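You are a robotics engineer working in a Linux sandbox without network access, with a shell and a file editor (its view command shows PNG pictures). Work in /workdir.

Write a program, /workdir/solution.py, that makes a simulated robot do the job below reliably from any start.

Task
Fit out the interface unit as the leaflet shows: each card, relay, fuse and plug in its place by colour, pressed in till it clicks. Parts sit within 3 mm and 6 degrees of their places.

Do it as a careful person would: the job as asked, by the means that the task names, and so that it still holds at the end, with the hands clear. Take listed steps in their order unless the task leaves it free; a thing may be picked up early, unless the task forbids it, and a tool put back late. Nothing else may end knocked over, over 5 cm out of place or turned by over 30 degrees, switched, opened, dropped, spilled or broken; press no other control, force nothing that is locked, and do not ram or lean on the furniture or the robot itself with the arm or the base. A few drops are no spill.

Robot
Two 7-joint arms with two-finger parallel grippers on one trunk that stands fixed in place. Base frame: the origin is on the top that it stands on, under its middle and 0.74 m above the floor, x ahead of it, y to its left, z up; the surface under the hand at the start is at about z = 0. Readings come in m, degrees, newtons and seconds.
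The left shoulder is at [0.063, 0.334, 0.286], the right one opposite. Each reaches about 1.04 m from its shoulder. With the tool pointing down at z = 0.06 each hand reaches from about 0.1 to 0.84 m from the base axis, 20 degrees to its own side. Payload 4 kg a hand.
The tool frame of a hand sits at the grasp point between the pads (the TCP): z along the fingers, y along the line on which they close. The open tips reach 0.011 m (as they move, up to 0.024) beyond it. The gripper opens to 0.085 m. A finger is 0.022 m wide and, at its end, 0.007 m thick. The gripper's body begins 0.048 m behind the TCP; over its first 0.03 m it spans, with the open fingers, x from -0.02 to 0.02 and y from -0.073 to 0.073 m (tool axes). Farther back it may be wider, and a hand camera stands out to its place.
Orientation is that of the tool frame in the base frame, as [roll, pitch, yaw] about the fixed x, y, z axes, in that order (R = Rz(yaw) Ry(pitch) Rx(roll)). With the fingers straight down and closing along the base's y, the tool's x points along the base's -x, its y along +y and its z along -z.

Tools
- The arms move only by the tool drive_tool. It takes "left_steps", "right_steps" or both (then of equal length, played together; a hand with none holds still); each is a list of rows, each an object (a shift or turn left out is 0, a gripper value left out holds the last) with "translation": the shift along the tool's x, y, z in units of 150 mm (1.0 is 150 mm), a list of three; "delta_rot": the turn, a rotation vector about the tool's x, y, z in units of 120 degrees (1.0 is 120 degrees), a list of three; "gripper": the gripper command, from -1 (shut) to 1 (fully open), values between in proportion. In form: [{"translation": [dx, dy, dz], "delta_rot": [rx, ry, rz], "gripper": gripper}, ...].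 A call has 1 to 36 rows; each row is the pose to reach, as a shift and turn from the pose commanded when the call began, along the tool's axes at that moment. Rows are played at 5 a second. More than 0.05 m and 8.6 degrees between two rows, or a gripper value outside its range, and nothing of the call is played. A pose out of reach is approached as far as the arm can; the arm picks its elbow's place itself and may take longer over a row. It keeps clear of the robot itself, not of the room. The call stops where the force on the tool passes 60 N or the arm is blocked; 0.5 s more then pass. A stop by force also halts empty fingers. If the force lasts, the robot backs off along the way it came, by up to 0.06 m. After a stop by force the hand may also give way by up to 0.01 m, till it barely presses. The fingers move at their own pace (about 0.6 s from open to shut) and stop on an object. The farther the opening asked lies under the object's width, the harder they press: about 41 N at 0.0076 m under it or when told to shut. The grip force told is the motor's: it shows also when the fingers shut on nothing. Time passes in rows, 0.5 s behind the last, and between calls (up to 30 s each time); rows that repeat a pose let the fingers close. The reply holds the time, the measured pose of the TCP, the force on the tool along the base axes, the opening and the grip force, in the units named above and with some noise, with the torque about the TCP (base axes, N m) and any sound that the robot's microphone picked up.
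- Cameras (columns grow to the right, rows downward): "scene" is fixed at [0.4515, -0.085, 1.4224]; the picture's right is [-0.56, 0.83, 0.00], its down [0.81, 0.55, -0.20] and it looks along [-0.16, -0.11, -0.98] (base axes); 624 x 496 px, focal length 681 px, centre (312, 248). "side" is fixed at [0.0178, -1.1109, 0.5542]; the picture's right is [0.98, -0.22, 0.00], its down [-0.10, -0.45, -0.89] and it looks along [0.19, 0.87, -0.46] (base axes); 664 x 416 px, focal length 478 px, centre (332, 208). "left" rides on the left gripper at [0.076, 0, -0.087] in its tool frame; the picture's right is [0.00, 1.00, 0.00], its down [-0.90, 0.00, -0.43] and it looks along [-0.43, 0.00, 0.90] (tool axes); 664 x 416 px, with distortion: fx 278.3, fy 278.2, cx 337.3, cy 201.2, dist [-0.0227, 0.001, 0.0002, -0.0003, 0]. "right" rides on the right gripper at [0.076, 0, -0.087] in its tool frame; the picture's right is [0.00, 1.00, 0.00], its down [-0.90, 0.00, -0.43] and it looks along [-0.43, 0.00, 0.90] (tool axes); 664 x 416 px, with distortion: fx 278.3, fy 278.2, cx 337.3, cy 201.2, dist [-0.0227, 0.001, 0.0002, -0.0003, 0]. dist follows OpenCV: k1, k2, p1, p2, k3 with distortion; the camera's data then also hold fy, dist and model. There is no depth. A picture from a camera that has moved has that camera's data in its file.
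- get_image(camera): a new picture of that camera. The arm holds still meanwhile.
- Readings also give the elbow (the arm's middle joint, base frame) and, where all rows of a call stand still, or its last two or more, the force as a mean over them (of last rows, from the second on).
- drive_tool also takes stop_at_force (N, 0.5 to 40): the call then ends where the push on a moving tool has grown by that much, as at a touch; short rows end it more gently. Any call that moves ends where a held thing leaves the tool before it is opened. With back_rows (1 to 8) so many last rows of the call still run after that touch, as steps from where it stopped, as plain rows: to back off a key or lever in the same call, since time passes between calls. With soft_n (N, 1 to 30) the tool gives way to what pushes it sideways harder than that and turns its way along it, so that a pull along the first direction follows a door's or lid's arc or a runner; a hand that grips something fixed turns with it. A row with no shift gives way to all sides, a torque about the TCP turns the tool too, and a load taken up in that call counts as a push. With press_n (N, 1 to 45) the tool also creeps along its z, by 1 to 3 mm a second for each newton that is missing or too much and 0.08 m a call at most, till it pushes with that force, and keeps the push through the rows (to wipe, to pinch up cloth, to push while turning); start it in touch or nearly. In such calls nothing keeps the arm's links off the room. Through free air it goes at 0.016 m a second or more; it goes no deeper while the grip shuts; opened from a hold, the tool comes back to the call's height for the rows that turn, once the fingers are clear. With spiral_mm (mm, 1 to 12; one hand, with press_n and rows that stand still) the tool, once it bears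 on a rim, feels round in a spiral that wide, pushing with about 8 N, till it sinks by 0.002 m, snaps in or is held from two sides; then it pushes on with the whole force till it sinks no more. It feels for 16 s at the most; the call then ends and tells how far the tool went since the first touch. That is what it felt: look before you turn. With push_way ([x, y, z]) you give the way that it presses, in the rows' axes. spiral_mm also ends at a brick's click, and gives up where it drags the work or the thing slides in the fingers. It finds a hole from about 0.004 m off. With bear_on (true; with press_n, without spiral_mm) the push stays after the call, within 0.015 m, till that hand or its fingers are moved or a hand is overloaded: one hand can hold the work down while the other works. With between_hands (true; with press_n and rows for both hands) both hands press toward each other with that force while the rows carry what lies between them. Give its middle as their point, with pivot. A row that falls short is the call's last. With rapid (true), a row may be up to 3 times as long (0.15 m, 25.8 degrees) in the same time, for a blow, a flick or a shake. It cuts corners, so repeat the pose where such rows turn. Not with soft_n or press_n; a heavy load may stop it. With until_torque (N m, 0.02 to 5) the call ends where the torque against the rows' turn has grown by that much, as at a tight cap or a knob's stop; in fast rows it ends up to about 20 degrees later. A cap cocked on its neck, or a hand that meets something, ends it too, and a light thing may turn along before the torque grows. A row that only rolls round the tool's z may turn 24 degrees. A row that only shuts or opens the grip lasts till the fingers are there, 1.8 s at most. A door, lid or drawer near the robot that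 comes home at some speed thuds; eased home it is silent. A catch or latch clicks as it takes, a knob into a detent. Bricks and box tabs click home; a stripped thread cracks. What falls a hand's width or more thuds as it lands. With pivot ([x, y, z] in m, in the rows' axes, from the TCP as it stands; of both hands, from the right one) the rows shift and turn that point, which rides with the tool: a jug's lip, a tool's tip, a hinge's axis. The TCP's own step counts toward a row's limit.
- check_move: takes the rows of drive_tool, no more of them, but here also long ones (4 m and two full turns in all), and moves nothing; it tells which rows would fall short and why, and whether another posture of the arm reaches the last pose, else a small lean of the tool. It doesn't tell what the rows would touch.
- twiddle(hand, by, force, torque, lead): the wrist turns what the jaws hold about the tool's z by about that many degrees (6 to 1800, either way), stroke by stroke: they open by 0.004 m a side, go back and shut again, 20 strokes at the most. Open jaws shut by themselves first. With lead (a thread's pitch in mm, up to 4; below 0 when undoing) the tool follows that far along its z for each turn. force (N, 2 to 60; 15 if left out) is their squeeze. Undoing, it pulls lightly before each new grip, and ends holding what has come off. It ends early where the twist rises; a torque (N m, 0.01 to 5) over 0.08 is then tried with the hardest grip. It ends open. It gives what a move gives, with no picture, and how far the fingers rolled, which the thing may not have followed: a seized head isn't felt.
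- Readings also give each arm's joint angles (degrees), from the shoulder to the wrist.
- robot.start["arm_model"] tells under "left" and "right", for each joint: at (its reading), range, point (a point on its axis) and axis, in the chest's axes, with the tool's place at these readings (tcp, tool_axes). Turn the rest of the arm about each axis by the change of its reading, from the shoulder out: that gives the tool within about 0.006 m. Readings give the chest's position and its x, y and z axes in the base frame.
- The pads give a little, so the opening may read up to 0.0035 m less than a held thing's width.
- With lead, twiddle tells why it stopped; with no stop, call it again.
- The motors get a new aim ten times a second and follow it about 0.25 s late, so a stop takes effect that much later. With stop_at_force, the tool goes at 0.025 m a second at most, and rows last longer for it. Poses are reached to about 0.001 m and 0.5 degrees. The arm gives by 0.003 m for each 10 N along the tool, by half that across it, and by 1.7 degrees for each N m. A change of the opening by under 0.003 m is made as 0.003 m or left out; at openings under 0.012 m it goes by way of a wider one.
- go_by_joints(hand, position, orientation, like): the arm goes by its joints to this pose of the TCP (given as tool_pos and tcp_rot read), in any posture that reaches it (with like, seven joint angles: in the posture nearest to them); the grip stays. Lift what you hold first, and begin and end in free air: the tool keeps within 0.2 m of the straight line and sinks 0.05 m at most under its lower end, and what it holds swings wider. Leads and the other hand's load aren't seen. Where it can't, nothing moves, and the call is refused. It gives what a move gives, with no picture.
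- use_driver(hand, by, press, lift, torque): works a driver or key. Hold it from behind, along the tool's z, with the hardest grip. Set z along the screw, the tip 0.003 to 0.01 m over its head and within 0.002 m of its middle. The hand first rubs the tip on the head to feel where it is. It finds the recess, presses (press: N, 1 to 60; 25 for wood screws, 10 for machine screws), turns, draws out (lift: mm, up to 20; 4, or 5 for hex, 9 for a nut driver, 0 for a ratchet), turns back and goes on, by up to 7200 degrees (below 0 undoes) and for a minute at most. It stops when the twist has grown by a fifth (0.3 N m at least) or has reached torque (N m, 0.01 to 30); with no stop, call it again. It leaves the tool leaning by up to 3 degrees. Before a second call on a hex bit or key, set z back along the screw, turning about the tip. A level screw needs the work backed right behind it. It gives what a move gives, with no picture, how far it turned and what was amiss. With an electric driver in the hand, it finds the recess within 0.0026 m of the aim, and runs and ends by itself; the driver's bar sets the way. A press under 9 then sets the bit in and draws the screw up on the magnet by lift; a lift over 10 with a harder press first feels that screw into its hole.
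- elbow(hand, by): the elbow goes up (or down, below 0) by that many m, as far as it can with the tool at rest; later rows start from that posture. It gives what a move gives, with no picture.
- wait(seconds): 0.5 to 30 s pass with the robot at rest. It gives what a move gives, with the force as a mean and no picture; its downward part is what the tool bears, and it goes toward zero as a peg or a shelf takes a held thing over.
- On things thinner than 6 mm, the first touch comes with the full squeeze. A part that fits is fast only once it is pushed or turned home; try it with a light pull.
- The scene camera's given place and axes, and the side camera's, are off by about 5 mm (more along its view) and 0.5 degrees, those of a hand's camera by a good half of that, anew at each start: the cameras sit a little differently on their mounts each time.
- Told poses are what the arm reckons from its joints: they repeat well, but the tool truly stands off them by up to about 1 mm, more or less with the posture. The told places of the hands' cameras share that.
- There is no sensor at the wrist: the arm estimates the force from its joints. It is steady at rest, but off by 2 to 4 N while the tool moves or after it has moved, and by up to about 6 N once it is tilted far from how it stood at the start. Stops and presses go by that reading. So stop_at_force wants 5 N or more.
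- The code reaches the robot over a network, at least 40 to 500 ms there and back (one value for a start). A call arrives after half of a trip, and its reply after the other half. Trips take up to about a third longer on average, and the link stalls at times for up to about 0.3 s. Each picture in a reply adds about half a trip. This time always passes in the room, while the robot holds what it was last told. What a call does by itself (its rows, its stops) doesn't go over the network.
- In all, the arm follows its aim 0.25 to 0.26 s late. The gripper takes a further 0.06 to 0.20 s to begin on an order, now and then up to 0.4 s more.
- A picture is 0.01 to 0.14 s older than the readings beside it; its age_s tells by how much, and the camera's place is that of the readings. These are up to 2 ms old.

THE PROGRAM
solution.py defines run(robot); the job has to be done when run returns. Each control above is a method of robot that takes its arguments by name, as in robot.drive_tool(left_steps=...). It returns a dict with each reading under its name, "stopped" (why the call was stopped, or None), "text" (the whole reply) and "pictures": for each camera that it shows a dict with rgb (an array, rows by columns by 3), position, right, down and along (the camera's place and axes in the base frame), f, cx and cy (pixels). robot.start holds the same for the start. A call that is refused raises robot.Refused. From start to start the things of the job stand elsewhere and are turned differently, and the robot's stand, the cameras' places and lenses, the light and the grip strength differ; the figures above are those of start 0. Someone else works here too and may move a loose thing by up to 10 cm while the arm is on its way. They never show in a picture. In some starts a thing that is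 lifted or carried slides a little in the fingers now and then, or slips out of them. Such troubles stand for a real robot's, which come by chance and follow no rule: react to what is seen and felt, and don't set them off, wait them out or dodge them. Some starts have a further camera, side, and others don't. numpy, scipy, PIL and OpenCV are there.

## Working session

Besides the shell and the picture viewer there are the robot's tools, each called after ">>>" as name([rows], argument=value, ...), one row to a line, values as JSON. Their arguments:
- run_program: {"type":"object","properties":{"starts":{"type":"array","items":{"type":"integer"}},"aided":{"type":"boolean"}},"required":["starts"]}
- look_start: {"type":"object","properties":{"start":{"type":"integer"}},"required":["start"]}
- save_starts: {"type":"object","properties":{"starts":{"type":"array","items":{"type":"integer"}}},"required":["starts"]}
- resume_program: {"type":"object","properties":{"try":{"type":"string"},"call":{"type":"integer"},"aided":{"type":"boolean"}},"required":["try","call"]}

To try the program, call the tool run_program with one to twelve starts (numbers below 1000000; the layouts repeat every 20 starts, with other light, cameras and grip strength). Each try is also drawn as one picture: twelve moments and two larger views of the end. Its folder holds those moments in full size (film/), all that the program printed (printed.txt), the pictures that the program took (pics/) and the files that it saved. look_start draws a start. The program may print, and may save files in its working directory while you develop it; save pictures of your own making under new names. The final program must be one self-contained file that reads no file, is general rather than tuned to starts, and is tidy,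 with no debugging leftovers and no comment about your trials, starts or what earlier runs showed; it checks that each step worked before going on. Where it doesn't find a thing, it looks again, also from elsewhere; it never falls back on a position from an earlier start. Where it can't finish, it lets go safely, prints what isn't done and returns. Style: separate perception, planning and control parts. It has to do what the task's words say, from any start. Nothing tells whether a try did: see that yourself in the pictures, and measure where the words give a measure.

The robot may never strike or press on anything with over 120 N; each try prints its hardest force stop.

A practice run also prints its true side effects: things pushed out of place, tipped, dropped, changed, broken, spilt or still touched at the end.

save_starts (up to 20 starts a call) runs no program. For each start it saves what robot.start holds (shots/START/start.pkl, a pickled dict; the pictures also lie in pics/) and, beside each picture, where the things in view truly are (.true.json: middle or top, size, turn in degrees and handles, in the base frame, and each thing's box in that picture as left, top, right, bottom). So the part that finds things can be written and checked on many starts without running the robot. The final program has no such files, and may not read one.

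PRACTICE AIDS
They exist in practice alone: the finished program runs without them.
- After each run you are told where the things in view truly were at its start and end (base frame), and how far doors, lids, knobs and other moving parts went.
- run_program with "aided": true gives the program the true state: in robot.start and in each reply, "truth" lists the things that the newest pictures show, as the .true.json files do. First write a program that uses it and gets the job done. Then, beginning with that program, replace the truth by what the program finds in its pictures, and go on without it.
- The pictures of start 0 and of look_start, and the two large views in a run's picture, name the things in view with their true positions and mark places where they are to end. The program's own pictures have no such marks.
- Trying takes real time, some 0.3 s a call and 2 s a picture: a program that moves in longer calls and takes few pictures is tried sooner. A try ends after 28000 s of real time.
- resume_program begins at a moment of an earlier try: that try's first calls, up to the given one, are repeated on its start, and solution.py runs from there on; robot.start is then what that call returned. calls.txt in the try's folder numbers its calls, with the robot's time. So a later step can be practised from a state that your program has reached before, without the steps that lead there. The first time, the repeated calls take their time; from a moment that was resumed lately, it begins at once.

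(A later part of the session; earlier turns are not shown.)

```bash
cd /workdir && cat dev/src/41_crew.py dev/src/50_job.py
```

```text
# ======================================================================================================================
# Control: moving about and handling parts
# ======================================================================================================================


class Crew:
    """Both arms, of which one works while the other is parked, and what they know about the bench."""

    def __init__(self, robot):
        self.arms = self.left, self.right = Arm(robot, "left"), Arm(robot, "right")
        self.bench = Bench()

    def other(self, arm):
        return self.right if arm is self.left else self.left

    def workspace(self, arm, without=None):
        """The obstacles for an arm once the other one is parked."""
        other = self.other(arm)
        return self.bench.obstacles(without) + other.kinematics.bulk(other.parking, FULL_OPENING)

    def go(self, arm, posture):
        """Takes an arm to a posture by a clear route. Tells whether there was one."""
        other = self.other(arm)
        obstacles = self.bench.obstacles() + other.kinematics.bulk(other.posture, other.opening)
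        for _ in range(3):
            route = plan_route(arm.kinematics, arm.posture, posture, arm.hand(), obstacles)
            if route is None:
                return False
            if all(arm.swing(step) for step in route) or arm.stands_as_in(posture):
                return True
        return False

    def park(self, arm):
        return arm.is_parked or self.go(arm, arm.parking)

    def travel(self, arm, posture, tool):
        self.park(self.other(arm))
        return self.go(arm, arm.kinematics.reaching(posture, tool))

    def look(self, points, distance, arms=None, **wishes):
        """Takes a picture of the points from about that distance."""
        options = [(cost + arm.is_parked, arm, posture, tool) for arm in arms or self.arms for cost, posture, tool
                   in plan_views(arm, points, distance, self.workspace(arm), self.bench.things(), **wishes)]
        for _, arm, posture, tool in sorted(options, key=lambda option: option[0]):
            if self.travel(arm, posture, tool):
                arm.open_to(FULL_OPENING)
                return arm.picture()
        raise NoView("no camera can get to look at a place")

    def take(self, transfer):
        """Looks at the part once more from above its place, grips it and lifts it."""
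        part, arm, grip, lift = transfer.part, transfer.arm, transfer.grip, transfer.part.kind.lift
        arm.open_to(grip.width + GRIP_PLAY)
        if not self.travel(arm, transfer.above_source, raised(part.pose @ grip.pose, lift)):
            raise Setback(f"there is no clear route to the {part}")
        fit = refit_part(arm.picture(), part, self.bench.things(part))
        if fit.support < 0.3 or fit.support + fit.agreement < 0.75:
            raise Setback(f"the {part} is not where it was")
        part.pose = fit.pose
        goal = part.pose @ grip.pose
        ready = shift(*35 * way_out(part.pose, grip.axis)) @ goal
        arm.move(ready)
        if not arm.descend(goal):
            arm.move(ready)
            arm.rise(lift - 35)
            raise Setback(f"the fingers met something on their way down to the {part}")
        arm.open_to(0)
        if abs(arm.opening - grip.width) > 3.5:
            arm.open_to(grip.width + GRIP_PLAY)
            arm.move(ready)
            arm.rise(lift - 35)
            raise Setback(f"the fingers did not close properly on the {part}")
        self.bench.parts.remove(part)
        offset = twist_of(inverse(goal) @ arm.pose) * (1, 0, 1, 0, 1, 0)   # what the closing fingers do not even out
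        arm.load = Load(part, grip.pose @ twist(offset), grip.width)
        arm.rise(lift)

    def carry(self, transfer):
        """Carries the load to above its target."""
        arm, part = transfer.arm, transfer.arm.load.part
        if not self.travel(arm, transfer.above_target, raised(transfer.target @ arm.load.grip, part.kind.lift)):
            raise Setback(f"there is no clear route for the {part}")

    def measure_grip(self, arm):
        """Sees how the load sits in the fingers now. Returns the picture."""
        view = arm.picture()
        fit = fit_held(view, arm.load.part, arm.load.grip)
        if fit.support < 0.15 or fit.agreement < 0.25:
            raise Setback(f"the {arm.load.part} does not show in the fingers as it should")
        arm.load.grip = inverse(fit.pose) @ view.tool
        return view

    def release(self, arm, **state):
        """Lets go of the load and lifts the hand off it. Returns the part, with what is new in its state."""
        part, width, arm.load = arm.load.part, arm.load.width, None
        arm.open_to(width + GRIP_PLAY - 2)
        arm.rise(min(part.kind.lift, 70))
        return replace(part, **state)

    def lay_down(self, transfer):
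        arm = transfer.arm
        self.carry(transfer)
        goal = transfer.target @ arm.load.grip
        arm.move(raised(goal, 30))
        arm.descend(raised(goal, -0.5))
        self.bench.parts.append(self.release(arm, pose=transfer.target, loose=True, stray=False))

    def insert(self, transfer):
        """Pushes the load into its socket till it clicks, and lets go. Returns the fitted part."""
        arm, part = transfer.arm, transfer.arm.load.part
        self.carry(transfer)
        place, level = inverse(self.bench.unit) @ transfer.target, arm.level
        for aside in (0, 1.5, -1.5):
            view = self.measure_grip(arm)
            if arm.push_in(self.sight_unit(arm, view, place) @ place @ shift(aside) @ arm.load.grip):
                return self.release(arm, pose=transfer.target, loose=False, stray=False)
            arm.rise(level - arm.level)
        raise Setback(f"the {part} does not click into its socket")

    def sight_unit(self, arm, view, place):
        """The unit's pose as the arm makes it out in its present posture, to be exact around a place on it."""
        blockers = joined(part.bulk for part in self.bench.fitted.values())
        blockers += arm.load.part.kind.solids.at(view.tool @ inverse(arm.load.grip)).grown(2)
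        fit = fit_edges([view], UNIT, arm.unit, arm.unit @ place, (0.4, 0.4, 0.2, 0, 0, 0.1), blockers=blockers,
                        reaches=(3, 2, 1.5))
        return fit.pose if fit.support > 0.35 else arm.unit

    def press_down(self, part):
        """Presses on the top of a fitted part with the shut fingers, and feels whether it then sits fully home."""
        for arm, posture, tool in plan_presses(part, self):
            arm.open_to(0)
            if self.travel(arm, posture, raised(tool, PRESS_LIFT)):
                arm.move(raised(tool, 15))
                arm.descend(raised(tool, 3))
                arm.press(TOP_PUSH)
                excess = arm.level - tool[2, 3]
                arm.rise(PRESS_LIFT)
                if abs(excess) > SEAT_TOLERANCE:
                    raise Setback(f"the top of the {part} is not at the height of its place")
                return
        raise Setback(f"the top of the {part} cannot be reached")

    def unload(self):
        """Returns whatever is held to where it was taken from, or else sets it down on what is below it."""
        for arm in self.arms:
            if arm.load:
                part, goal = arm.load.part, arm.load.part.pose @ arm.load.grip
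                postures, costs = arm.kinematics.best_postures(goal[None], part.kind.lift, self.workspace(arm))
                if not (np.isfinite(costs[0]) and self.travel(arm, postures[0], raised(goal, part.kind.lift))):
                    goal = raised(arm.pose, -arm.level)
                if not arm.descend(goal) and not part.loose:
                    arm.press(12, spiral_mm=3)
                self.bench.parts.append(self.release(arm))


# ======================================================================================================================
# The job
# ======================================================================================================================

ATTEMPTS = 8   # at one step, each with a fresh look at the bench
LAYINGS = 4    # how often in a row a part may be laid down to be taken in another way


class Job:
    def __init__(self, robot):
        self.crew = Crew(robot)
        self.bench = self.crew.bench
        self.surveyor = Surveyor(self.crew)
        self.colours = []                       # for each socket, from the leaflet
        self.tried = [[] for _ in SOCKETS]      # for each socket, the transfers begun so far
        self.unsettled = set()                  # the sockets whose part has clicked in but may still sit aslant

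    def do(self):
        self.surveyor.find_unit()
        for arm in (self.crew.right, self.crew.left):
            self.surveyor.calibrate(arm)
        if not self.persist(self.read_leaflet):
            return
        for _ in range(2):
            for number in self.empty_sockets():
                if self.persist(self.fill, number) and number in self.unsettled:
                    self.persist(self.settle, number)
            self.surveyor.check_unit()
            if not self.empty_sockets():
                break

    def persist(self, step, *arguments):
        """Tries a step till it works, starting anew with empty hands after each setback. Tells whether it worked."""
        setbacks = Counter()
        while setbacks.total() < ATTEMPTS and max(setbacks.values(), default=0) < ATTEMPTS / 2:
            try:
                self.crew.unload()
                if not self.surveyor.up_to_date:
                    self.surveyor.survey()
                step(*arguments)
                return True
            except Setback as setback:
                print(f"Setback: {setback}.")
                setbacks[str(setback)] += 1
                self.surveyor.distrust()
        return False

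    def read_leaflet(self):
        self.colours = self.surveyor.read_leaflet()

    def fill(self, number):
        """Brings a part of the right kind and colour into a socket, by way of the bench if it has to be turned."""
        (kind, seat), colour = SOCKETS[number], self.colours[number]
        for _ in range(LAYINGS + 1):
            parts = [part for part in self.bench.parts if part.kind is kind and part.colour == colour]
            strays = [part for part in parts if part.stray]
            transfer = choose_transfer(strays or parts, self.bench.unit @ seat, self.crew, self.tried[number])
            if transfer is None:
                raise Setback(f"no {colour} {kind.name} can be {'reached' if parts else 'found'}")
            self.tried[number].append(transfer)
            self.crew.take(transfer)
            if not transfer.staged:
                self.bench.fitted[number] = self.crew.insert(transfer)
                if kind is not CARD:   # guides keep a card upright
                    self.unsettled.add(number)
                return
            self.crew.lay_down(transfer)
        raise Setback(f"the {colour} {kind.name} cannot be turned to suit its socket")

    def settle(self, number):
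        self.crew.press_down(self.bench.fitted[number])
        self.unsettled.remove(number)

    def empty_sockets(self):
        return [number for number in range(len(SOCKETS)) if number not in self.bench.fitted]

    def leave(self):
        """Puts down whatever is still held, and folds the arms away."""
        for step in (self.crew.unload, *(partial(self.crew.park, arm) for arm in self.crew.arms)):
            try:
                step()
            except (Setback, Hazard) as trouble:
                print(f"While leaving, {trouble}.")

    def report(self):
        if not self.colours:
            return "Not done: no part is fitted."
        faults = dict.fromkeys(self.unsettled, "may not sit fully home")
        faults.update(dict.fromkeys(self.empty_sockets(), "is not fitted"))
        left = [f"the {self.colours[i]} {SOCKETS[i][0].name} for place {i + 1} {faults[i]}" for i in sorted(faults)]
        return f"Not done: {'; '.join(left)}." if left else "Done: every part has clicked in and shows in its place."


def run(robot):
    job = Job(robot)
    try:
        job.do()
    except (Setback, Hazard) as trouble:
        print(f"Giving up: {trouble}.")
    finally:
        job.leave()
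        print(job.report())
```

```bash
cd /workdir && cat dev/src/10_models.py dev/src/33_grip.py
```

```text
# ======================================================================================================================
# Models of the hardware. Seen from the front of a thing, x runs to the right, y to the back and z up.
# ======================================================================================================================

HALF_TURNS = turn("z", [0, 180])


class Shape:
    """What a thing looks like: its boxes with the finish of each, and the lines along which pictures show edges."""

    def __init__(self, boxes, edges):
        self.solids = joined(solid for solid, _ in boxes)
        self.finishes = [finish for _, finish in boxes]
        self.edges = np.concatenate(edges)


class Kind(Shape):
    """A kind of part. Its origin is under the middle of its foot, and "paint" stands for the colour of each part.

    holds: the boxes that the pads can take, each after the axis along which the fingers then close
    spare_holds: more of them, used only to pick the part up where it has fallen
    foot: how deep it goes into its socket
    entry: how far above its seat it first meets the unit, if that is not at the socket
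    lift: how far it is raised before it is carried off
    lie: how far it is tipped when it lies on a wide side
    """

    def __init__(self, name, boxes, marks, holds, foot, entry=None, lift=70.0, lie=90.0, symmetric=True,
                 spare_holds=()):
        super().__init__(boxes, [box_edges(solid) for solid, _ in boxes] + marks)
        self.name, self.holds, self.foot, self.entry, self.lift = name, holds, foot, entry or foot, lift
        self.spare_holds = list(spare_holds)
        self.turns = HALF_TURNS if symmetric else HALF_TURNS[:1]
        self.height = self.solids.corners()[..., 2].max()
        self.middle = np.array([0, 0, self.height / 2])
        bright = self.solids[[finish in ("paint", "green") for finish in self.finishes]].surface()
        self.heart = np.average(bright[0], 0, bright[2])   # the middle of its coloured surface
        self.lyings = [self.resting(turn("y", lie) @ flip) for flip in HALF_TURNS]
        self.leanings = [self.resting(turn("y", 110) @ flip) for flip in HALF_TURNS]   # it sinks to lie when let go
        standings = [self.resting(turn("x", angle)) for angle in (0, 90, 180) if symmetric]
        self.perches = [rest @ flip for rest in standings for flip in HALF_TURNS]   # on a narrow side
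        self.rests = self.lyings[:1] + standings if symmetric else self.lyings       # all that look different

    def cue(self, colour):
        """The colours by which a part of this kind stands out."""
        return tuple(sorted({colour, *self.finishes} & set(PAINTS)))

    def alike(self, a, b):
        """Whether two poses show the part turned about the same way."""
        return any(np.sum((a @ flip)[:3, :3] * b[:3, :3]) > 1 + 2 * np.cos(np.radians(25)) for flip in self.turns)

    def distinct(self, poses, count):
        """The first of the poses that are all turned differently."""
        chosen = []
        for pose in poses:
            if len(chosen) < count and not any(self.alike(pose, other) for other in chosen):
                chosen.append(pose)
        return chosen

    def resting(self, rotation):
        """The pose in which the part, turned so, rests on the bench with its middle over the origin."""
        pose = rotation @ shift(*-self.middle)
        return raised(pose, -self.solids.at(pose).corners()[..., 2].min())


RELAY = Kind("relay", [(box(12, 18, (0, 8)), "dark"), (box(21, 28, (8, 12)), "dark"), (box(21, 28, (12, 44)), "paint")],
             [rectangle(0, 0, 44, 9, 14)], foot=8,
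             holds=[(0, box(21, 28, (8, 44))), (1, box(21, 28, (8, 44))), (2, box(12, 18, (0, 44)))])
FUSE = Kind("fuse", [(box(4, 24, (0, 10)), "grey"), (box(9, 29, (10, 29)), "paint"), (box(11, 30, (29, 32)), "paint")],
            [], foot=10, lie=87,
            holds=[(0, box(11, 30, (10, 32))), (1, box(9, 30, (10, 32))), (2, box(4, 24, (0, 32)))])
PLUG = Kind("plug", [(box(8, 24, (0, 9)), "paint"), (box(15, 27, (9, 28)), "paint")],
            [ring(0, 5 * i, 28.5, 1.9, 4) for i in range(-2, 3)], foot=9,
            holds=[(0, box(15, 27, (9, 28))), (1, box(15, 27, (9, 28))), (2, box(8, 24, (0, 28)))])
CARD_HANDLE, CARD_CONNECTOR = box(14, 30, (100.5, 120.5)), box(6, (-22, 34), (0, 8))
CARD = Kind("card", [(CARD_CONNECTOR, "grey"), (box(10, (-27, 39), (8, 18)), "grey"),
                     (box(1.6, 100, (11, 98)), "green"), (box(24, 120, (98, 100.5)), "paint"),
                     (box(18, (-48, -18), (100.5, 101.1)), "dark"), (CARD_HANDLE, "paint")],
            [ring(0, y, 101, 2.6) for y in (-55, 55)] + [rectangle(0, 6, 18, 1.8, 66)],
            foot=8, entry=83, lift=140, lie=85.5, symmetric=False,
            holds=[(1, CARD_HANDLE)], spare_holds=[(0, CARD_HANDLE), (1, CARD_CONNECTOR)])
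CARD_SEAM = np.array([(0.9, y, 18.2) for y in range(-23, 36, 2)])   # where its connector meets its green board
# How a card stands in a slot: it leans, as a rule to its heavier side, to which a rack that is full seems shifted.
CARD_STANCES = np.array([flip @ shift(x) @ turn("y", lean)
                         for flip in HALF_TURNS for x in (-3.5, 0) for lean in (2, -2.6)])

# The sockets of the unit in the order of the leaflet: the kind each takes and the pose of a part that sits home in it.
CAGE_X, CAGE_TOP, CAGE_PITCH = -92.0, 110.0, 25.4
ROW_X, RELAY_Y, FUSE_Y = (20, 60, 100, 140), 34.0, -40.0
SOCKETS = ([(CARD, shift(CAGE_X + CAGE_PITCH * i, 0, 16)) for i in range(-2, 3)]
           + [(RELAY, shift(x, RELAY_Y, 24)) for x in ROW_X]
           + [(FUSE, shift(x, FUSE_Y, 16)) for x in ROW_X[:2]]
           + [(PLUG, shift(x, FUSE_Y, 17)) for x in ROW_X[2:]])
COLOURS = {CARD: ("red", "white", "yellow", "green", "blue"), RELAY: ("orange", "orange", "purple", "purple"),
           FUSE: ("pink", "teal"), PLUG: ("green", "green")}


def make_unit():
    boxes = [(box(324, 148, (0, 10)), "grey"), (box((CAGE_X - 66, CAGE_X + 66), 120, (10, 24)), "dark")]
    edges = [rectangle(0, 0, 10, 324, 148)]
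    for i, x in enumerate(ROW_X):
        boxes += [(box((x - 14, x + 14), (RELAY_Y - 32, RELAY_Y + 32), (16, 32)), "dark"),
                  (box((x - 10, x + 10), (FUSE_Y - 19, FUSE_Y + 19), (10, 26)), "dark" if i < 2 else None)]
        edges += [rectangle(x, RELAY_Y, 32, 27.9, 63.8), rectangle(x, RELAY_Y, 32, 12.7, 18.7),
                  rectangle(x, FUSE_Y, 26, 19.8, 37.7), rectangle(x, FUSE_Y, 26, 4.5 if i < 2 else 8.5, 24.5)]
        edges += [ring(x + dx, RELAY_Y + dy, 33, 2.8) for dx in (-8, 0, 8) for dy in (-25, 25)]
    for side in (-1, 1):
        rail = box((CAGE_X - 66, CAGE_X + 66), (54.5 * side, 64 * side), (98, CAGE_TOP))
        boxes += [(box((CAGE_X + 66 * side, CAGE_X + 68.5 * side), 132, (10, CAGE_TOP)), None), (rail, "grey")]
        guide = box(8.8, (47 * side, 54 * side), (24, 108))
        boxes += [(guide.at(shift(seat[0, 3])), "dark") for _, seat in SOCKETS[:5]]
        edges.append(box_edges(rail))
    return Shape(boxes, edges + [rectangle(seat[0, 3], 6, 24, 6.6, 56.6) for _, seat in SOCKETS[:5]])


UNIT = make_unit()
BACKPLANE = box((CAGE_X - 66, CAGE_X + 66), 120, (10, 24))
UNIT_BULK = (box(324, 148, (0, 10)) + box(22, 190, (0, 8)) + box((CAGE_X - 69, CAGE_X + 69), 132, (0, CAGE_TOP))
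             + box((0, 160), 36, (0, 18)).at(shift(0, RELAY_Y))
             + joined(box(28, 64, (0, 33)).at(shift(x, RELAY_Y)) + box(20, 38, (0, 26)).at(shift(x, FUSE_Y))
                      for x in ROW_X))

# The holder for the small parts, with the pose of a part that stands in each pocket.
HOLDER_TOP = 16.0
POCKETS = [(kind, shift(x, y, HOLDER_TOP - kind.foot))
           for y, kinds in ((32, [RELAY] * 4), (-32, [PLUG, FUSE] * 2)) for x, kind in zip((-69, -23, 23, 69), kinds)]
HOLDER = Shape([(box(190, 120, (0, HOLDER_TOP)), "paint")],
               [box_edges(box(190, 120, (0, HOLDER_TOP)))]
               + [rectangle(*seat[:2, 3], HOLDER_TOP, *(2 * kind.solids.half[0, :2] + 2)) for kind, seat in POCKETS])

# The rack for the cards, with the pose of a card in each slot.
SLOTS = [shift(40 * i, 0, 6) for i in range(-2, 3)]
RACK_BULK = box(200, 120, (0, 40))


def rack_with_cards(slots):
    boxes = [(CARD.solids[i].at(slot), finish) for slot in slots for i, finish in ((2, None), (3, "paint"))]
    return Shape([(RACK_BULK, None if len(slots) > 3 else "rose")] + boxes,
                 [box_edges(RACK_BULK)] + [box_edges(CARD.solids[3].at(slot)) for slot in slots])


# The leaflet on its stand, with the origin under the middle of its lower edge. On the sheet, y runs up the page.
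SHEET = turn("x", 60.5)
PLAN = SHEET @ shift(151.5, 68)   # the drawing of the finished unit from above
PLAN_SCALE = 0.279
LEAFLET = Shape([(box(xs, ys, (-1, 0)).at(SHEET), finish) for xs, ys, finish in (
                    ((0, 210), (0, 36), "grey"), ((106, 197), (47, 89), "ink"), ((10, 50), (58, 95), "ink"),
                    ((55, 210), (96, 125), "grey"), ((-210, 0), (0, 130), "grey"))]
                + [(box(420, (-30, -6), (-1, 0)), "bench")]
                + [(box((215 * side, 240 * side), (-30, 40), (-1, 0)), "bench") for side in (-1, 1)],
                [apply(SHEET, rectangle(0, 148.5, 0.2, 420, 297)),
                 apply(PLAN, rectangle(0, 0, 0.2, 324 * PLAN_SCALE, 148 * PLAN_SCALE))]
                + [apply(SHEET, [[(x, 10, 0.2), (x, 287, 0.2)]]) for x in range(-200, 201, 100)])
LEAFLET_BULK = box(424, (-3, 302), (-60, 2)).at(SHEET) + box(424, (60, 196), (0, 100)) + box(424, (130, 196), (0, 250))

# The bench as seen from the unit, which is bolted to its middle: its top, the wall at its left, the rail at its back.
BENCH_TOP = box(4000, 4000, (-100, 0))
BENCH_AREA = ((-590, 590), (-400, 370))
BENCH_BORDERS = box((-1200, -610), 3000, (0, 1500)) + box(3000, (380, 800), (0, 300))
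IN_FRONT = flat_pose(320, 0, -90)   # the middle of the area in which the unit is looked for, facing the robot

# Room that is kept free while the things on the bench have not been located.
ROOM_FOR_BORDERS = BENCH_BORDERS.at(shift(y=-185) @ IN_FRONT)   # as near as the wall can be to the left shoulder
ROOM_FOR_SMALL_PARTS = box(4000, 4000, (0, 55))
ROOM_FOR_ANYTHING = box(4000, 4000, (0, 135)) + box(4000, (0, 310), (-300, 0)).at(shift(0, 60) @ SHEET)

# The robot's own fixed parts: the two shoulder columns and the mast between them, behind which no arm may reach.
ROBOT_BULK = (joined(box(0, (y, y), (0, 290), 52).at(shift(60)) for y in (-330, 330))
              + joined(box(70, 70, (0, 50), 2).at(turn("z", yaw)) + box(96, 40, (0, 50), 2).at(turn("z", 2 * yaw))
                       for yaw in (0, 45))
              + box((-115, 78), 56, (50, 112)) + box((-600, 0), 0, (0, 1100), 24).at(shift(z=100) @ turn("y", -13.5)))

CAMERA_MOUNT = pose_of(np.array([[0, 1, 0], [-0.903, 0, -0.4297], [-0.4297, 0, 0.903]]).T, (76.4, 0, -87))
PAD_WIDTH, PAD_LENGTH, FULL_OPENING = 22.0, 38.0, 85.0


def finger_tip(opening):
    """How far the finger tips reach beyond the TCP; they swing on links as they open."""
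    return 24 - 57 + np.sqrt(57 ** 2 - (opening / 2 - 6) ** 2)


def fingers(opening, closed_to=None):
    """Pads and finger backs, swept from one opening to a narrower one."""
    inner = opening if closed_to is None else closed_to
    near, far = finger_tip(opening) - PAD_LENGTH, finger_tip(inner)
    return joined(box(PAD_WIDTH, (side * inner / 2, side * (opening / 2 + 7)), (near, far))
                  + box(16, (side * (inner / 2 + 7), side * (opening / 2 + 14)), (near, far - 6)) for side in (-1, 1))


def finger_links(opening):
    """The palm, and the bars between the hinges of both fingers."""

    def bar(start, end, width):
        (y, z), (dy, dz) = np.add(start, end) / 2, np.subtract(end, start)
        pose = shift(0, y, z) @ turn("x", np.degrees(np.arctan2(-dy, dz)))
        return box(width - 6, 6, np.hypot(dy, dz) + 6, 3.5).at(pose)

    half, level = opening / 2, finger_tip(opening) - 47
    inner, outer, wide = (half + 6, level), (half + 22, level), 56 + half / 3
    knuckle = wide, level - np.sqrt(56 ** 2 - (wide - outer[0]) ** 2)
    bars = bar(inner, outer, 28) + bar(outer, knuckle, 26) + bar(inner, (13, -83), 39) + bar(knuckle, (31, -88), 22)
    return joined(bars.at(flip) for flip in HALF_TURNS) + box(40, 78, (-105, -48))


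HAND_BODY = (box(50, 50, (-186, -117), 14) + box((-59, -35), 38, (-126, -84)) + box((35, 86), 96, (-180, -130))
             + box(28, 28, (-28, 0)).at(CAMERA_MOUNT) + box(0, 0, (-310, -200), 46))


def hand_bulk(opening, closed_to=None):
    """Everything from the wrist on, with more room kept around the parts that are farther from the finger tips."""
    return fingers(opening, closed_to) + finger_links(opening).grown(1.5) + HAND_BODY.grown(4)


# ======================================================================================================================
# Planning: grips, and transfers of a part from one place to another
# ======================================================================================================================

GRIP_PLAY = 10.0     # how much wider than a part the fingers are as they come down around it
LEAST_GAP = 2.0      # between the fingers and anything that they must not touch
MOST_TILT = 58.0     # of the tool from the vertical
PRESS_LIFT = 45.0    # from how high the shut fingers come down on a fitted part


@dataclass(eq=False)
class Grip:
    pose: np.ndarray   # of the tool in the part's frame
    axis: int          # of the part, along which the fingers close
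    width: float
    cost: float


@dataclass(eq=False)
class Transfer:
    """A way to take a part to a target pose, with the postures above both ends."""
    part: Part
    arm: "Arm"
    grip: Grip
    target: np.ndarray
    above_source: np.ndarray
    above_target: np.ndarray
    cost: float
    staged: bool = False        # the target is a free place on the bench
    onward: "Transfer" = None   # how the part is meant to get on from there


@lru_cache(maxsize=None)
def grip_table(axis, hold):
    """Tool poses (angles x offsets) that close on a box along an axis, and how much of it the pads then cover."""
    middle = hold.poses[0] @ pose_of(np.roll(np.eye(3), axis - 1, axis=0))
    half = np.roll(hold.half[0], 1 - axis)
    tip = finger_tip(2 * half[1])
    offsets = [(x, 0, depth - tip) for x in range(-14, 15, 2) for depth in np.arange(-4, 16, 1.0)]
    poses = turn("y", np.arange(0, 360, 5))[:, None] @ pose_of(position=offsets)
    section = np.array([(x, 0, z, 1) for x in np.linspace(-0.95, 0.95, 20) * half[0]
                        for z in np.linspace(-0.95, 0.95, 20) * half[2]])
    shares = []
    for row in poses:
        x, _, z, _ = np.moveaxis(inverse(row) @ section.T, -2, 0)
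        shares.append(((np.abs(x) < PAD_WIDTH / 2) & (z < tip) & (z > tip - PAD_LENGTH)).mean(-1))
    return middle @ poses, 4 * half[0] * half[2] * np.array(shares)


def tilts(tools):
    return angles_to(tools[..., :3, 2], -UP)


def way_out(pose, axis):
    """The steepest way along which open fingers can leave a part that they flank along one of its axes."""
    return unit(UP - pose[2, axis] * pose[:3, axis])


def jaws_around(width):
    """The room that the fingers need to come down around a part and close on it."""
    return fingers(width + GRIP_PLAY, width) + finger_links(width + GRIP_PLAY).grown(1.5)


def fitting_grips(part, ends, least_area=40):
    """Grips whose fingers keep clear at all the ends, each of which is a pose of the part with the obstacles there."""
    kind, grips = part.kind, []
    for axis, hold in kind.holds + kind.spare_holds if part.loose else kind.holds:
        slope = max(abs(pose[2, axis]) for pose, _ in ends)
        if slope > 0.8:
            continue
        width = 2 * hold.half[0, axis]
        poses, areas = grip_table(axis, hold)
        leans = np.array([tilts(pose @ poses) for pose, _ in ends])
        costs = 1.5 * np.log(400 / np.clip(areas, 1, 400)) + 0.5 * ((leans / 45) ** 2).sum(0) + areas / 4000
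        costs[(areas < least_area) | (leans > MOST_TILT).any(0)] = np.inf
        jaws = jaws_around(width)
        flanges = kind.solids[kind.solids.half[:, axis] > width / 2 + 3]
        for pose, obstacles in ends:
            around = obstacles.near(apply(pose, kind.middle), 190) + flanges.at(pose)
            for away in (0, 15, 35) if abs(pose[2, axis]) > 0.1 else (0,):
                left = np.isfinite(costs)
                tools = shift(*away * way_out(pose, axis)) @ pose @ poses[left]
                gaps = around.gaps(tools[:, None] @ jaws.poses, jaws, 5)
                costs[left] += np.where(gaps < LEAST_GAP, np.inf, 0 if away else 0.12 * (5 - gaps))
        for row, offset in enumerate(costs.argmin(1)):
            if np.isfinite(costs[row, offset]):
                cost = costs[row, offset] + slope
                grips += [Grip(poses[row, offset] @ flip, axis, width, cost) for flip in HALF_TURNS]
    return grips


def reach_costs(arm, grips, poses, lift, obstacles):
    """For a part in each of the poses and each of the grips: the posture above it, and its cost (inf if none)."""
    tools = (poses[:, None] @ np.array([grip.pose for grip in grips])).reshape(-1, 4, 4)
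    postures, costs = arm.kinematics.best_postures(tools, lift, obstacles)
    for height in (0, lift / 2, lift):
        left = np.isfinite(costs)
        gaps = obstacles.gaps(raised(tools[left, None], height) @ HAND_BODY.poses, HAND_BODY, 20)
        costs[left] += np.where(gaps < 6, np.inf, (20 - gaps) / 25)
    widths = np.tile([grip.width for grip in grips], len(poses))
    for width in set(widths):
        left, jaws = np.isfinite(costs) & (widths == width), jaws_around(width)
        costs[left] += np.where(obstacles.gaps(tools[left, None] @ jaws.poses, jaws, 5) < LEAST_GAP, np.inf, 0)
    return postures.reshape(len(poses), len(grips), 7), costs.reshape(len(poses), len(grips))


def transfers(part, arm, grips, targets, obstacles, most=None):
    """The ways in which an arm can take a part to any of the targets, with the given grips or the best few of them."""
    if not grips or not len(targets):
        return []
    (starts,), (costs,) = reach_costs(arm, grips, part.pose[None], part.kind.lift, obstacles)
    costs = costs + [grip.cost for grip in grips]
    chosen = [i for i in np.argsort(costs)[:most] if np.isfinite(costs[i])]
    if not chosen:
        return []
    ends, end_costs = reach_costs(arm, [grips[i] for i in chosen], np.array(targets), part.kind.lift, obstacles)
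    totals = costs[chosen] + end_costs + np.abs(ends - starts[chosen]).max(-1) / 250
    return [Transfer(part, arm, grips[chosen[j]], targets[i], starts[chosen[j]], ends[i, j], totals[i, j])
            for i, j in zip(*np.nonzero(np.isfinite(totals)))]


def free_places(bench, part, count=14):
    """Places on the bench, spread out and as near the part as may be, with room for it and the fingers."""
    spots = bench.spots(20)[5:-5, 5:-5].reshape(-1, 3)
    room = box(0, 0, (0, 40))
    gaps = bench.things(part).gaps(pose_of(position=spots)[:, None] @ room.poses, room, 150)
    costs = np.linalg.norm(spots - part.centre, axis=1) / 4 - np.minimum(gaps, 110)
    costs[(gaps < 0.7 * part.kind.height + 35) | (spots[:, 0] < 130)] = np.inf
    places = []
    while len(places) < count and np.isfinite(costs.min()):
        places.append(spots[costs.argmin()])
        costs[np.linalg.norm(spots - places[-1], axis=1) < 75] = np.inf
    return places


def layouts(places, rest, step):
    """Poses of a part that rests in one way on each of the places, turned in steps of so many degrees."""
    return [shift(*place) @ turn("z", yaw) @ rest for place in places for yaw in range(0, 360, step)]


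def plan_direct(part, seat, bench, workspaces):
    """Transfers straight into the socket. The workspaces give the obstacles for each arm."""
    plans = []
    for target in seat @ part.kind.turns:
        grips = fitting_grips(part, [(part.pose, bench.obstacles(part)), (target, bench.obstacles(part))])
        for arm, obstacles in workspaces.items():
            plans += transfers(part, arm, grips, [target], obstacles)
    return plans


def plan_staged(part, seat, bench, workspaces, rests):
    """Transfers that lay the part on a free place, turned so that it can be taken into the socket from there."""
    places, plans = free_places(bench, part), []
    for rest in rests:
        stages, onward = layouts(places, rest, 30), {}
        grips = fitting_grips(part, [(part.pose, bench.obstacles(part)), (rest, BENCH_TOP)], least_area=12)
        for target in seat @ part.kind.turns if grips else []:
            onward_grips = fitting_grips(part, [(target, bench.obstacles(part)), (rest, BENCH_TOP)])
            for arm, obstacles in workspaces.items():
                for way in transfers(replace(part, pose=target), arm, onward_grips, stages, obstacles, most=4):
                    onward[id(way.target)] = min(way, onward.get(id(way.target), way), key=lambda one: one.cost)
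        good = [way.target for way in sorted(onward.values(), key=lambda way: way.cost)[:40]]
        for arm, obstacles in workspaces.items():
            for way in transfers(part, arm, grips, good, obstacles, most=8):
                then = onward[id(way.target)]
                plans.append(replace(way, cost=then.cost + 0.4 * way.cost + 1, staged=True, onward=then))
    return plans


def plan_clearing(part, bench, workspaces, rests):
    """Transfers that get the part out of a tight spot and onto a free place elsewhere, turned whichever way."""
    places, plans = [place for place in free_places(bench, part, 8) if np.linalg.norm(place - part.centre) > 70], []
    for rest in rests:
        grips = fitting_grips(part, [(part.pose, bench.obstacles(part)), (rest, BENCH_TOP)], least_area=12)
        for arm, obstacles in workspaces.items():
            plans += transfers(part, arm, grips, layouts(places, rest, 60), obstacles, most=4)
    return [replace(plan, cost=0.4 * plan.cost + 10, staged=True) for plan in plans]


def plan_transfers(part, seat, bench, workspaces):
    """Sets of transfers for a part, the more direct ones first, each with the cost up to which it is good enough."""
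    yield plan_direct(part, seat, bench, workspaces), 7.5
    yield plan_staged(part, seat, bench, workspaces, part.kind.lyings), 12
    yield plan_staged(part, seat, bench, workspaces, part.kind.perches), np.inf
    yield plan_clearing(part, bench, workspaces, part.kind.lyings + part.kind.perches), np.inf
    yield plan_clearing(part, bench, workspaces, part.kind.leanings), np.inf


def plan_presses(part, crew):
    """Ways to press on a part's top with shut fingers, best first: the arm, its posture above, and the tool's pose."""
    top = shift(z=part.kind.height + finger_tip(0))
    touches = [Grip(top @ turn("z", yaw) @ turn("x", 180), 0, 0.0, 0.0) for yaw in range(0, 360, 30)]
    options = []
    for arm in crew.arms:
        (postures,), (costs,) = reach_costs(arm, touches, part.pose[None], PRESS_LIFT, crew.workspace(arm, part))
        costs += np.abs(postures - arm.posture).max(1) / 90 + 2 * arm.is_parked
        options += [(cost, arm, posture, part.pose @ touch.pose)
                    for cost, posture, touch in zip(costs, postures, touches) if np.isfinite(cost)]
    return [option[1:] for option in sorted(options, key=lambda option: option[0])]


def carrying_cost(transfer, obstacles):
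    """More the higher the part has to be carried; inf if there is no route for it."""
    start, goal, kinematics = transfer.above_source, transfer.above_target, transfer.arm.kinematics
    laden = hand_bulk(transfer.grip.width) + transfer.part.kind.solids.at(inverse(transfer.grip.pose))
    route = plan_route(kinematics, start, goal, laden, obstacles)
    if not route:
        return np.inf
    climb = route_height(kinematics, [start] + route) - kinematics.forward([start, goal])[0][:, 2, 3].max()
    return max(climb - 70, 0) / 120


def route_cost(transfer, crew):
    """The cost of carrying the part all the way to its socket; inf if an arm cannot get to it or on with it."""
    arm, hand = transfer.arm, hand_bulk(transfer.grip.width + GRIP_PLAY)
    if not plan_route(arm.kinematics, arm.posture, transfer.above_source, hand, crew.workspace(arm)):
        return np.inf
    return sum(carrying_cost(leg, crew.workspace(leg.arm, transfer.part)) for leg in (transfer, transfer.onward) if leg)


def choose_transfer(parts, seat, crew, earlier):
    """The best transfer of one of the parts toward the seat, unlike the earlier ones; None if there is none."""

    def rating(plan):
        alike = [old for old in earlier if old.staged == plan.staged]
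        grips = sum(old.arm is plan.arm and difference(old.grip.pose, plan.grip.pose)[1] < 12 for old in alike)
        places = sum(plan.staged and difference(old.target, plan.target)[0] < 50 for old in alike)
        return (plan.cost + 0.7 * plan.arm.is_parked + 1.2 * grips + 3 * places
                + 2.5 * (plan.part.stray and not plan.staged))

    best, least = None, np.inf
    for sets in zip(*(plan_transfers(part, seat, crew.bench, {arm: crew.workspace(arm, part) for arm in crew.arms})
                      for part in parts)):
        tried = Counter()
        for plan in sorted((plan for plans, _ in sets for plan in plans), key=rating):
            if rating(plan) < least and tried[plan.arm, plan.grip] < 2 and tried.total() < 10:
                tried[plan.arm, plan.grip] += 1
                cost = rating(plan) + route_cost(plan, crew)
                if cost < least:
                    best, least = plan, cost
        if least < sets[0][1]:
            break
    return best
```

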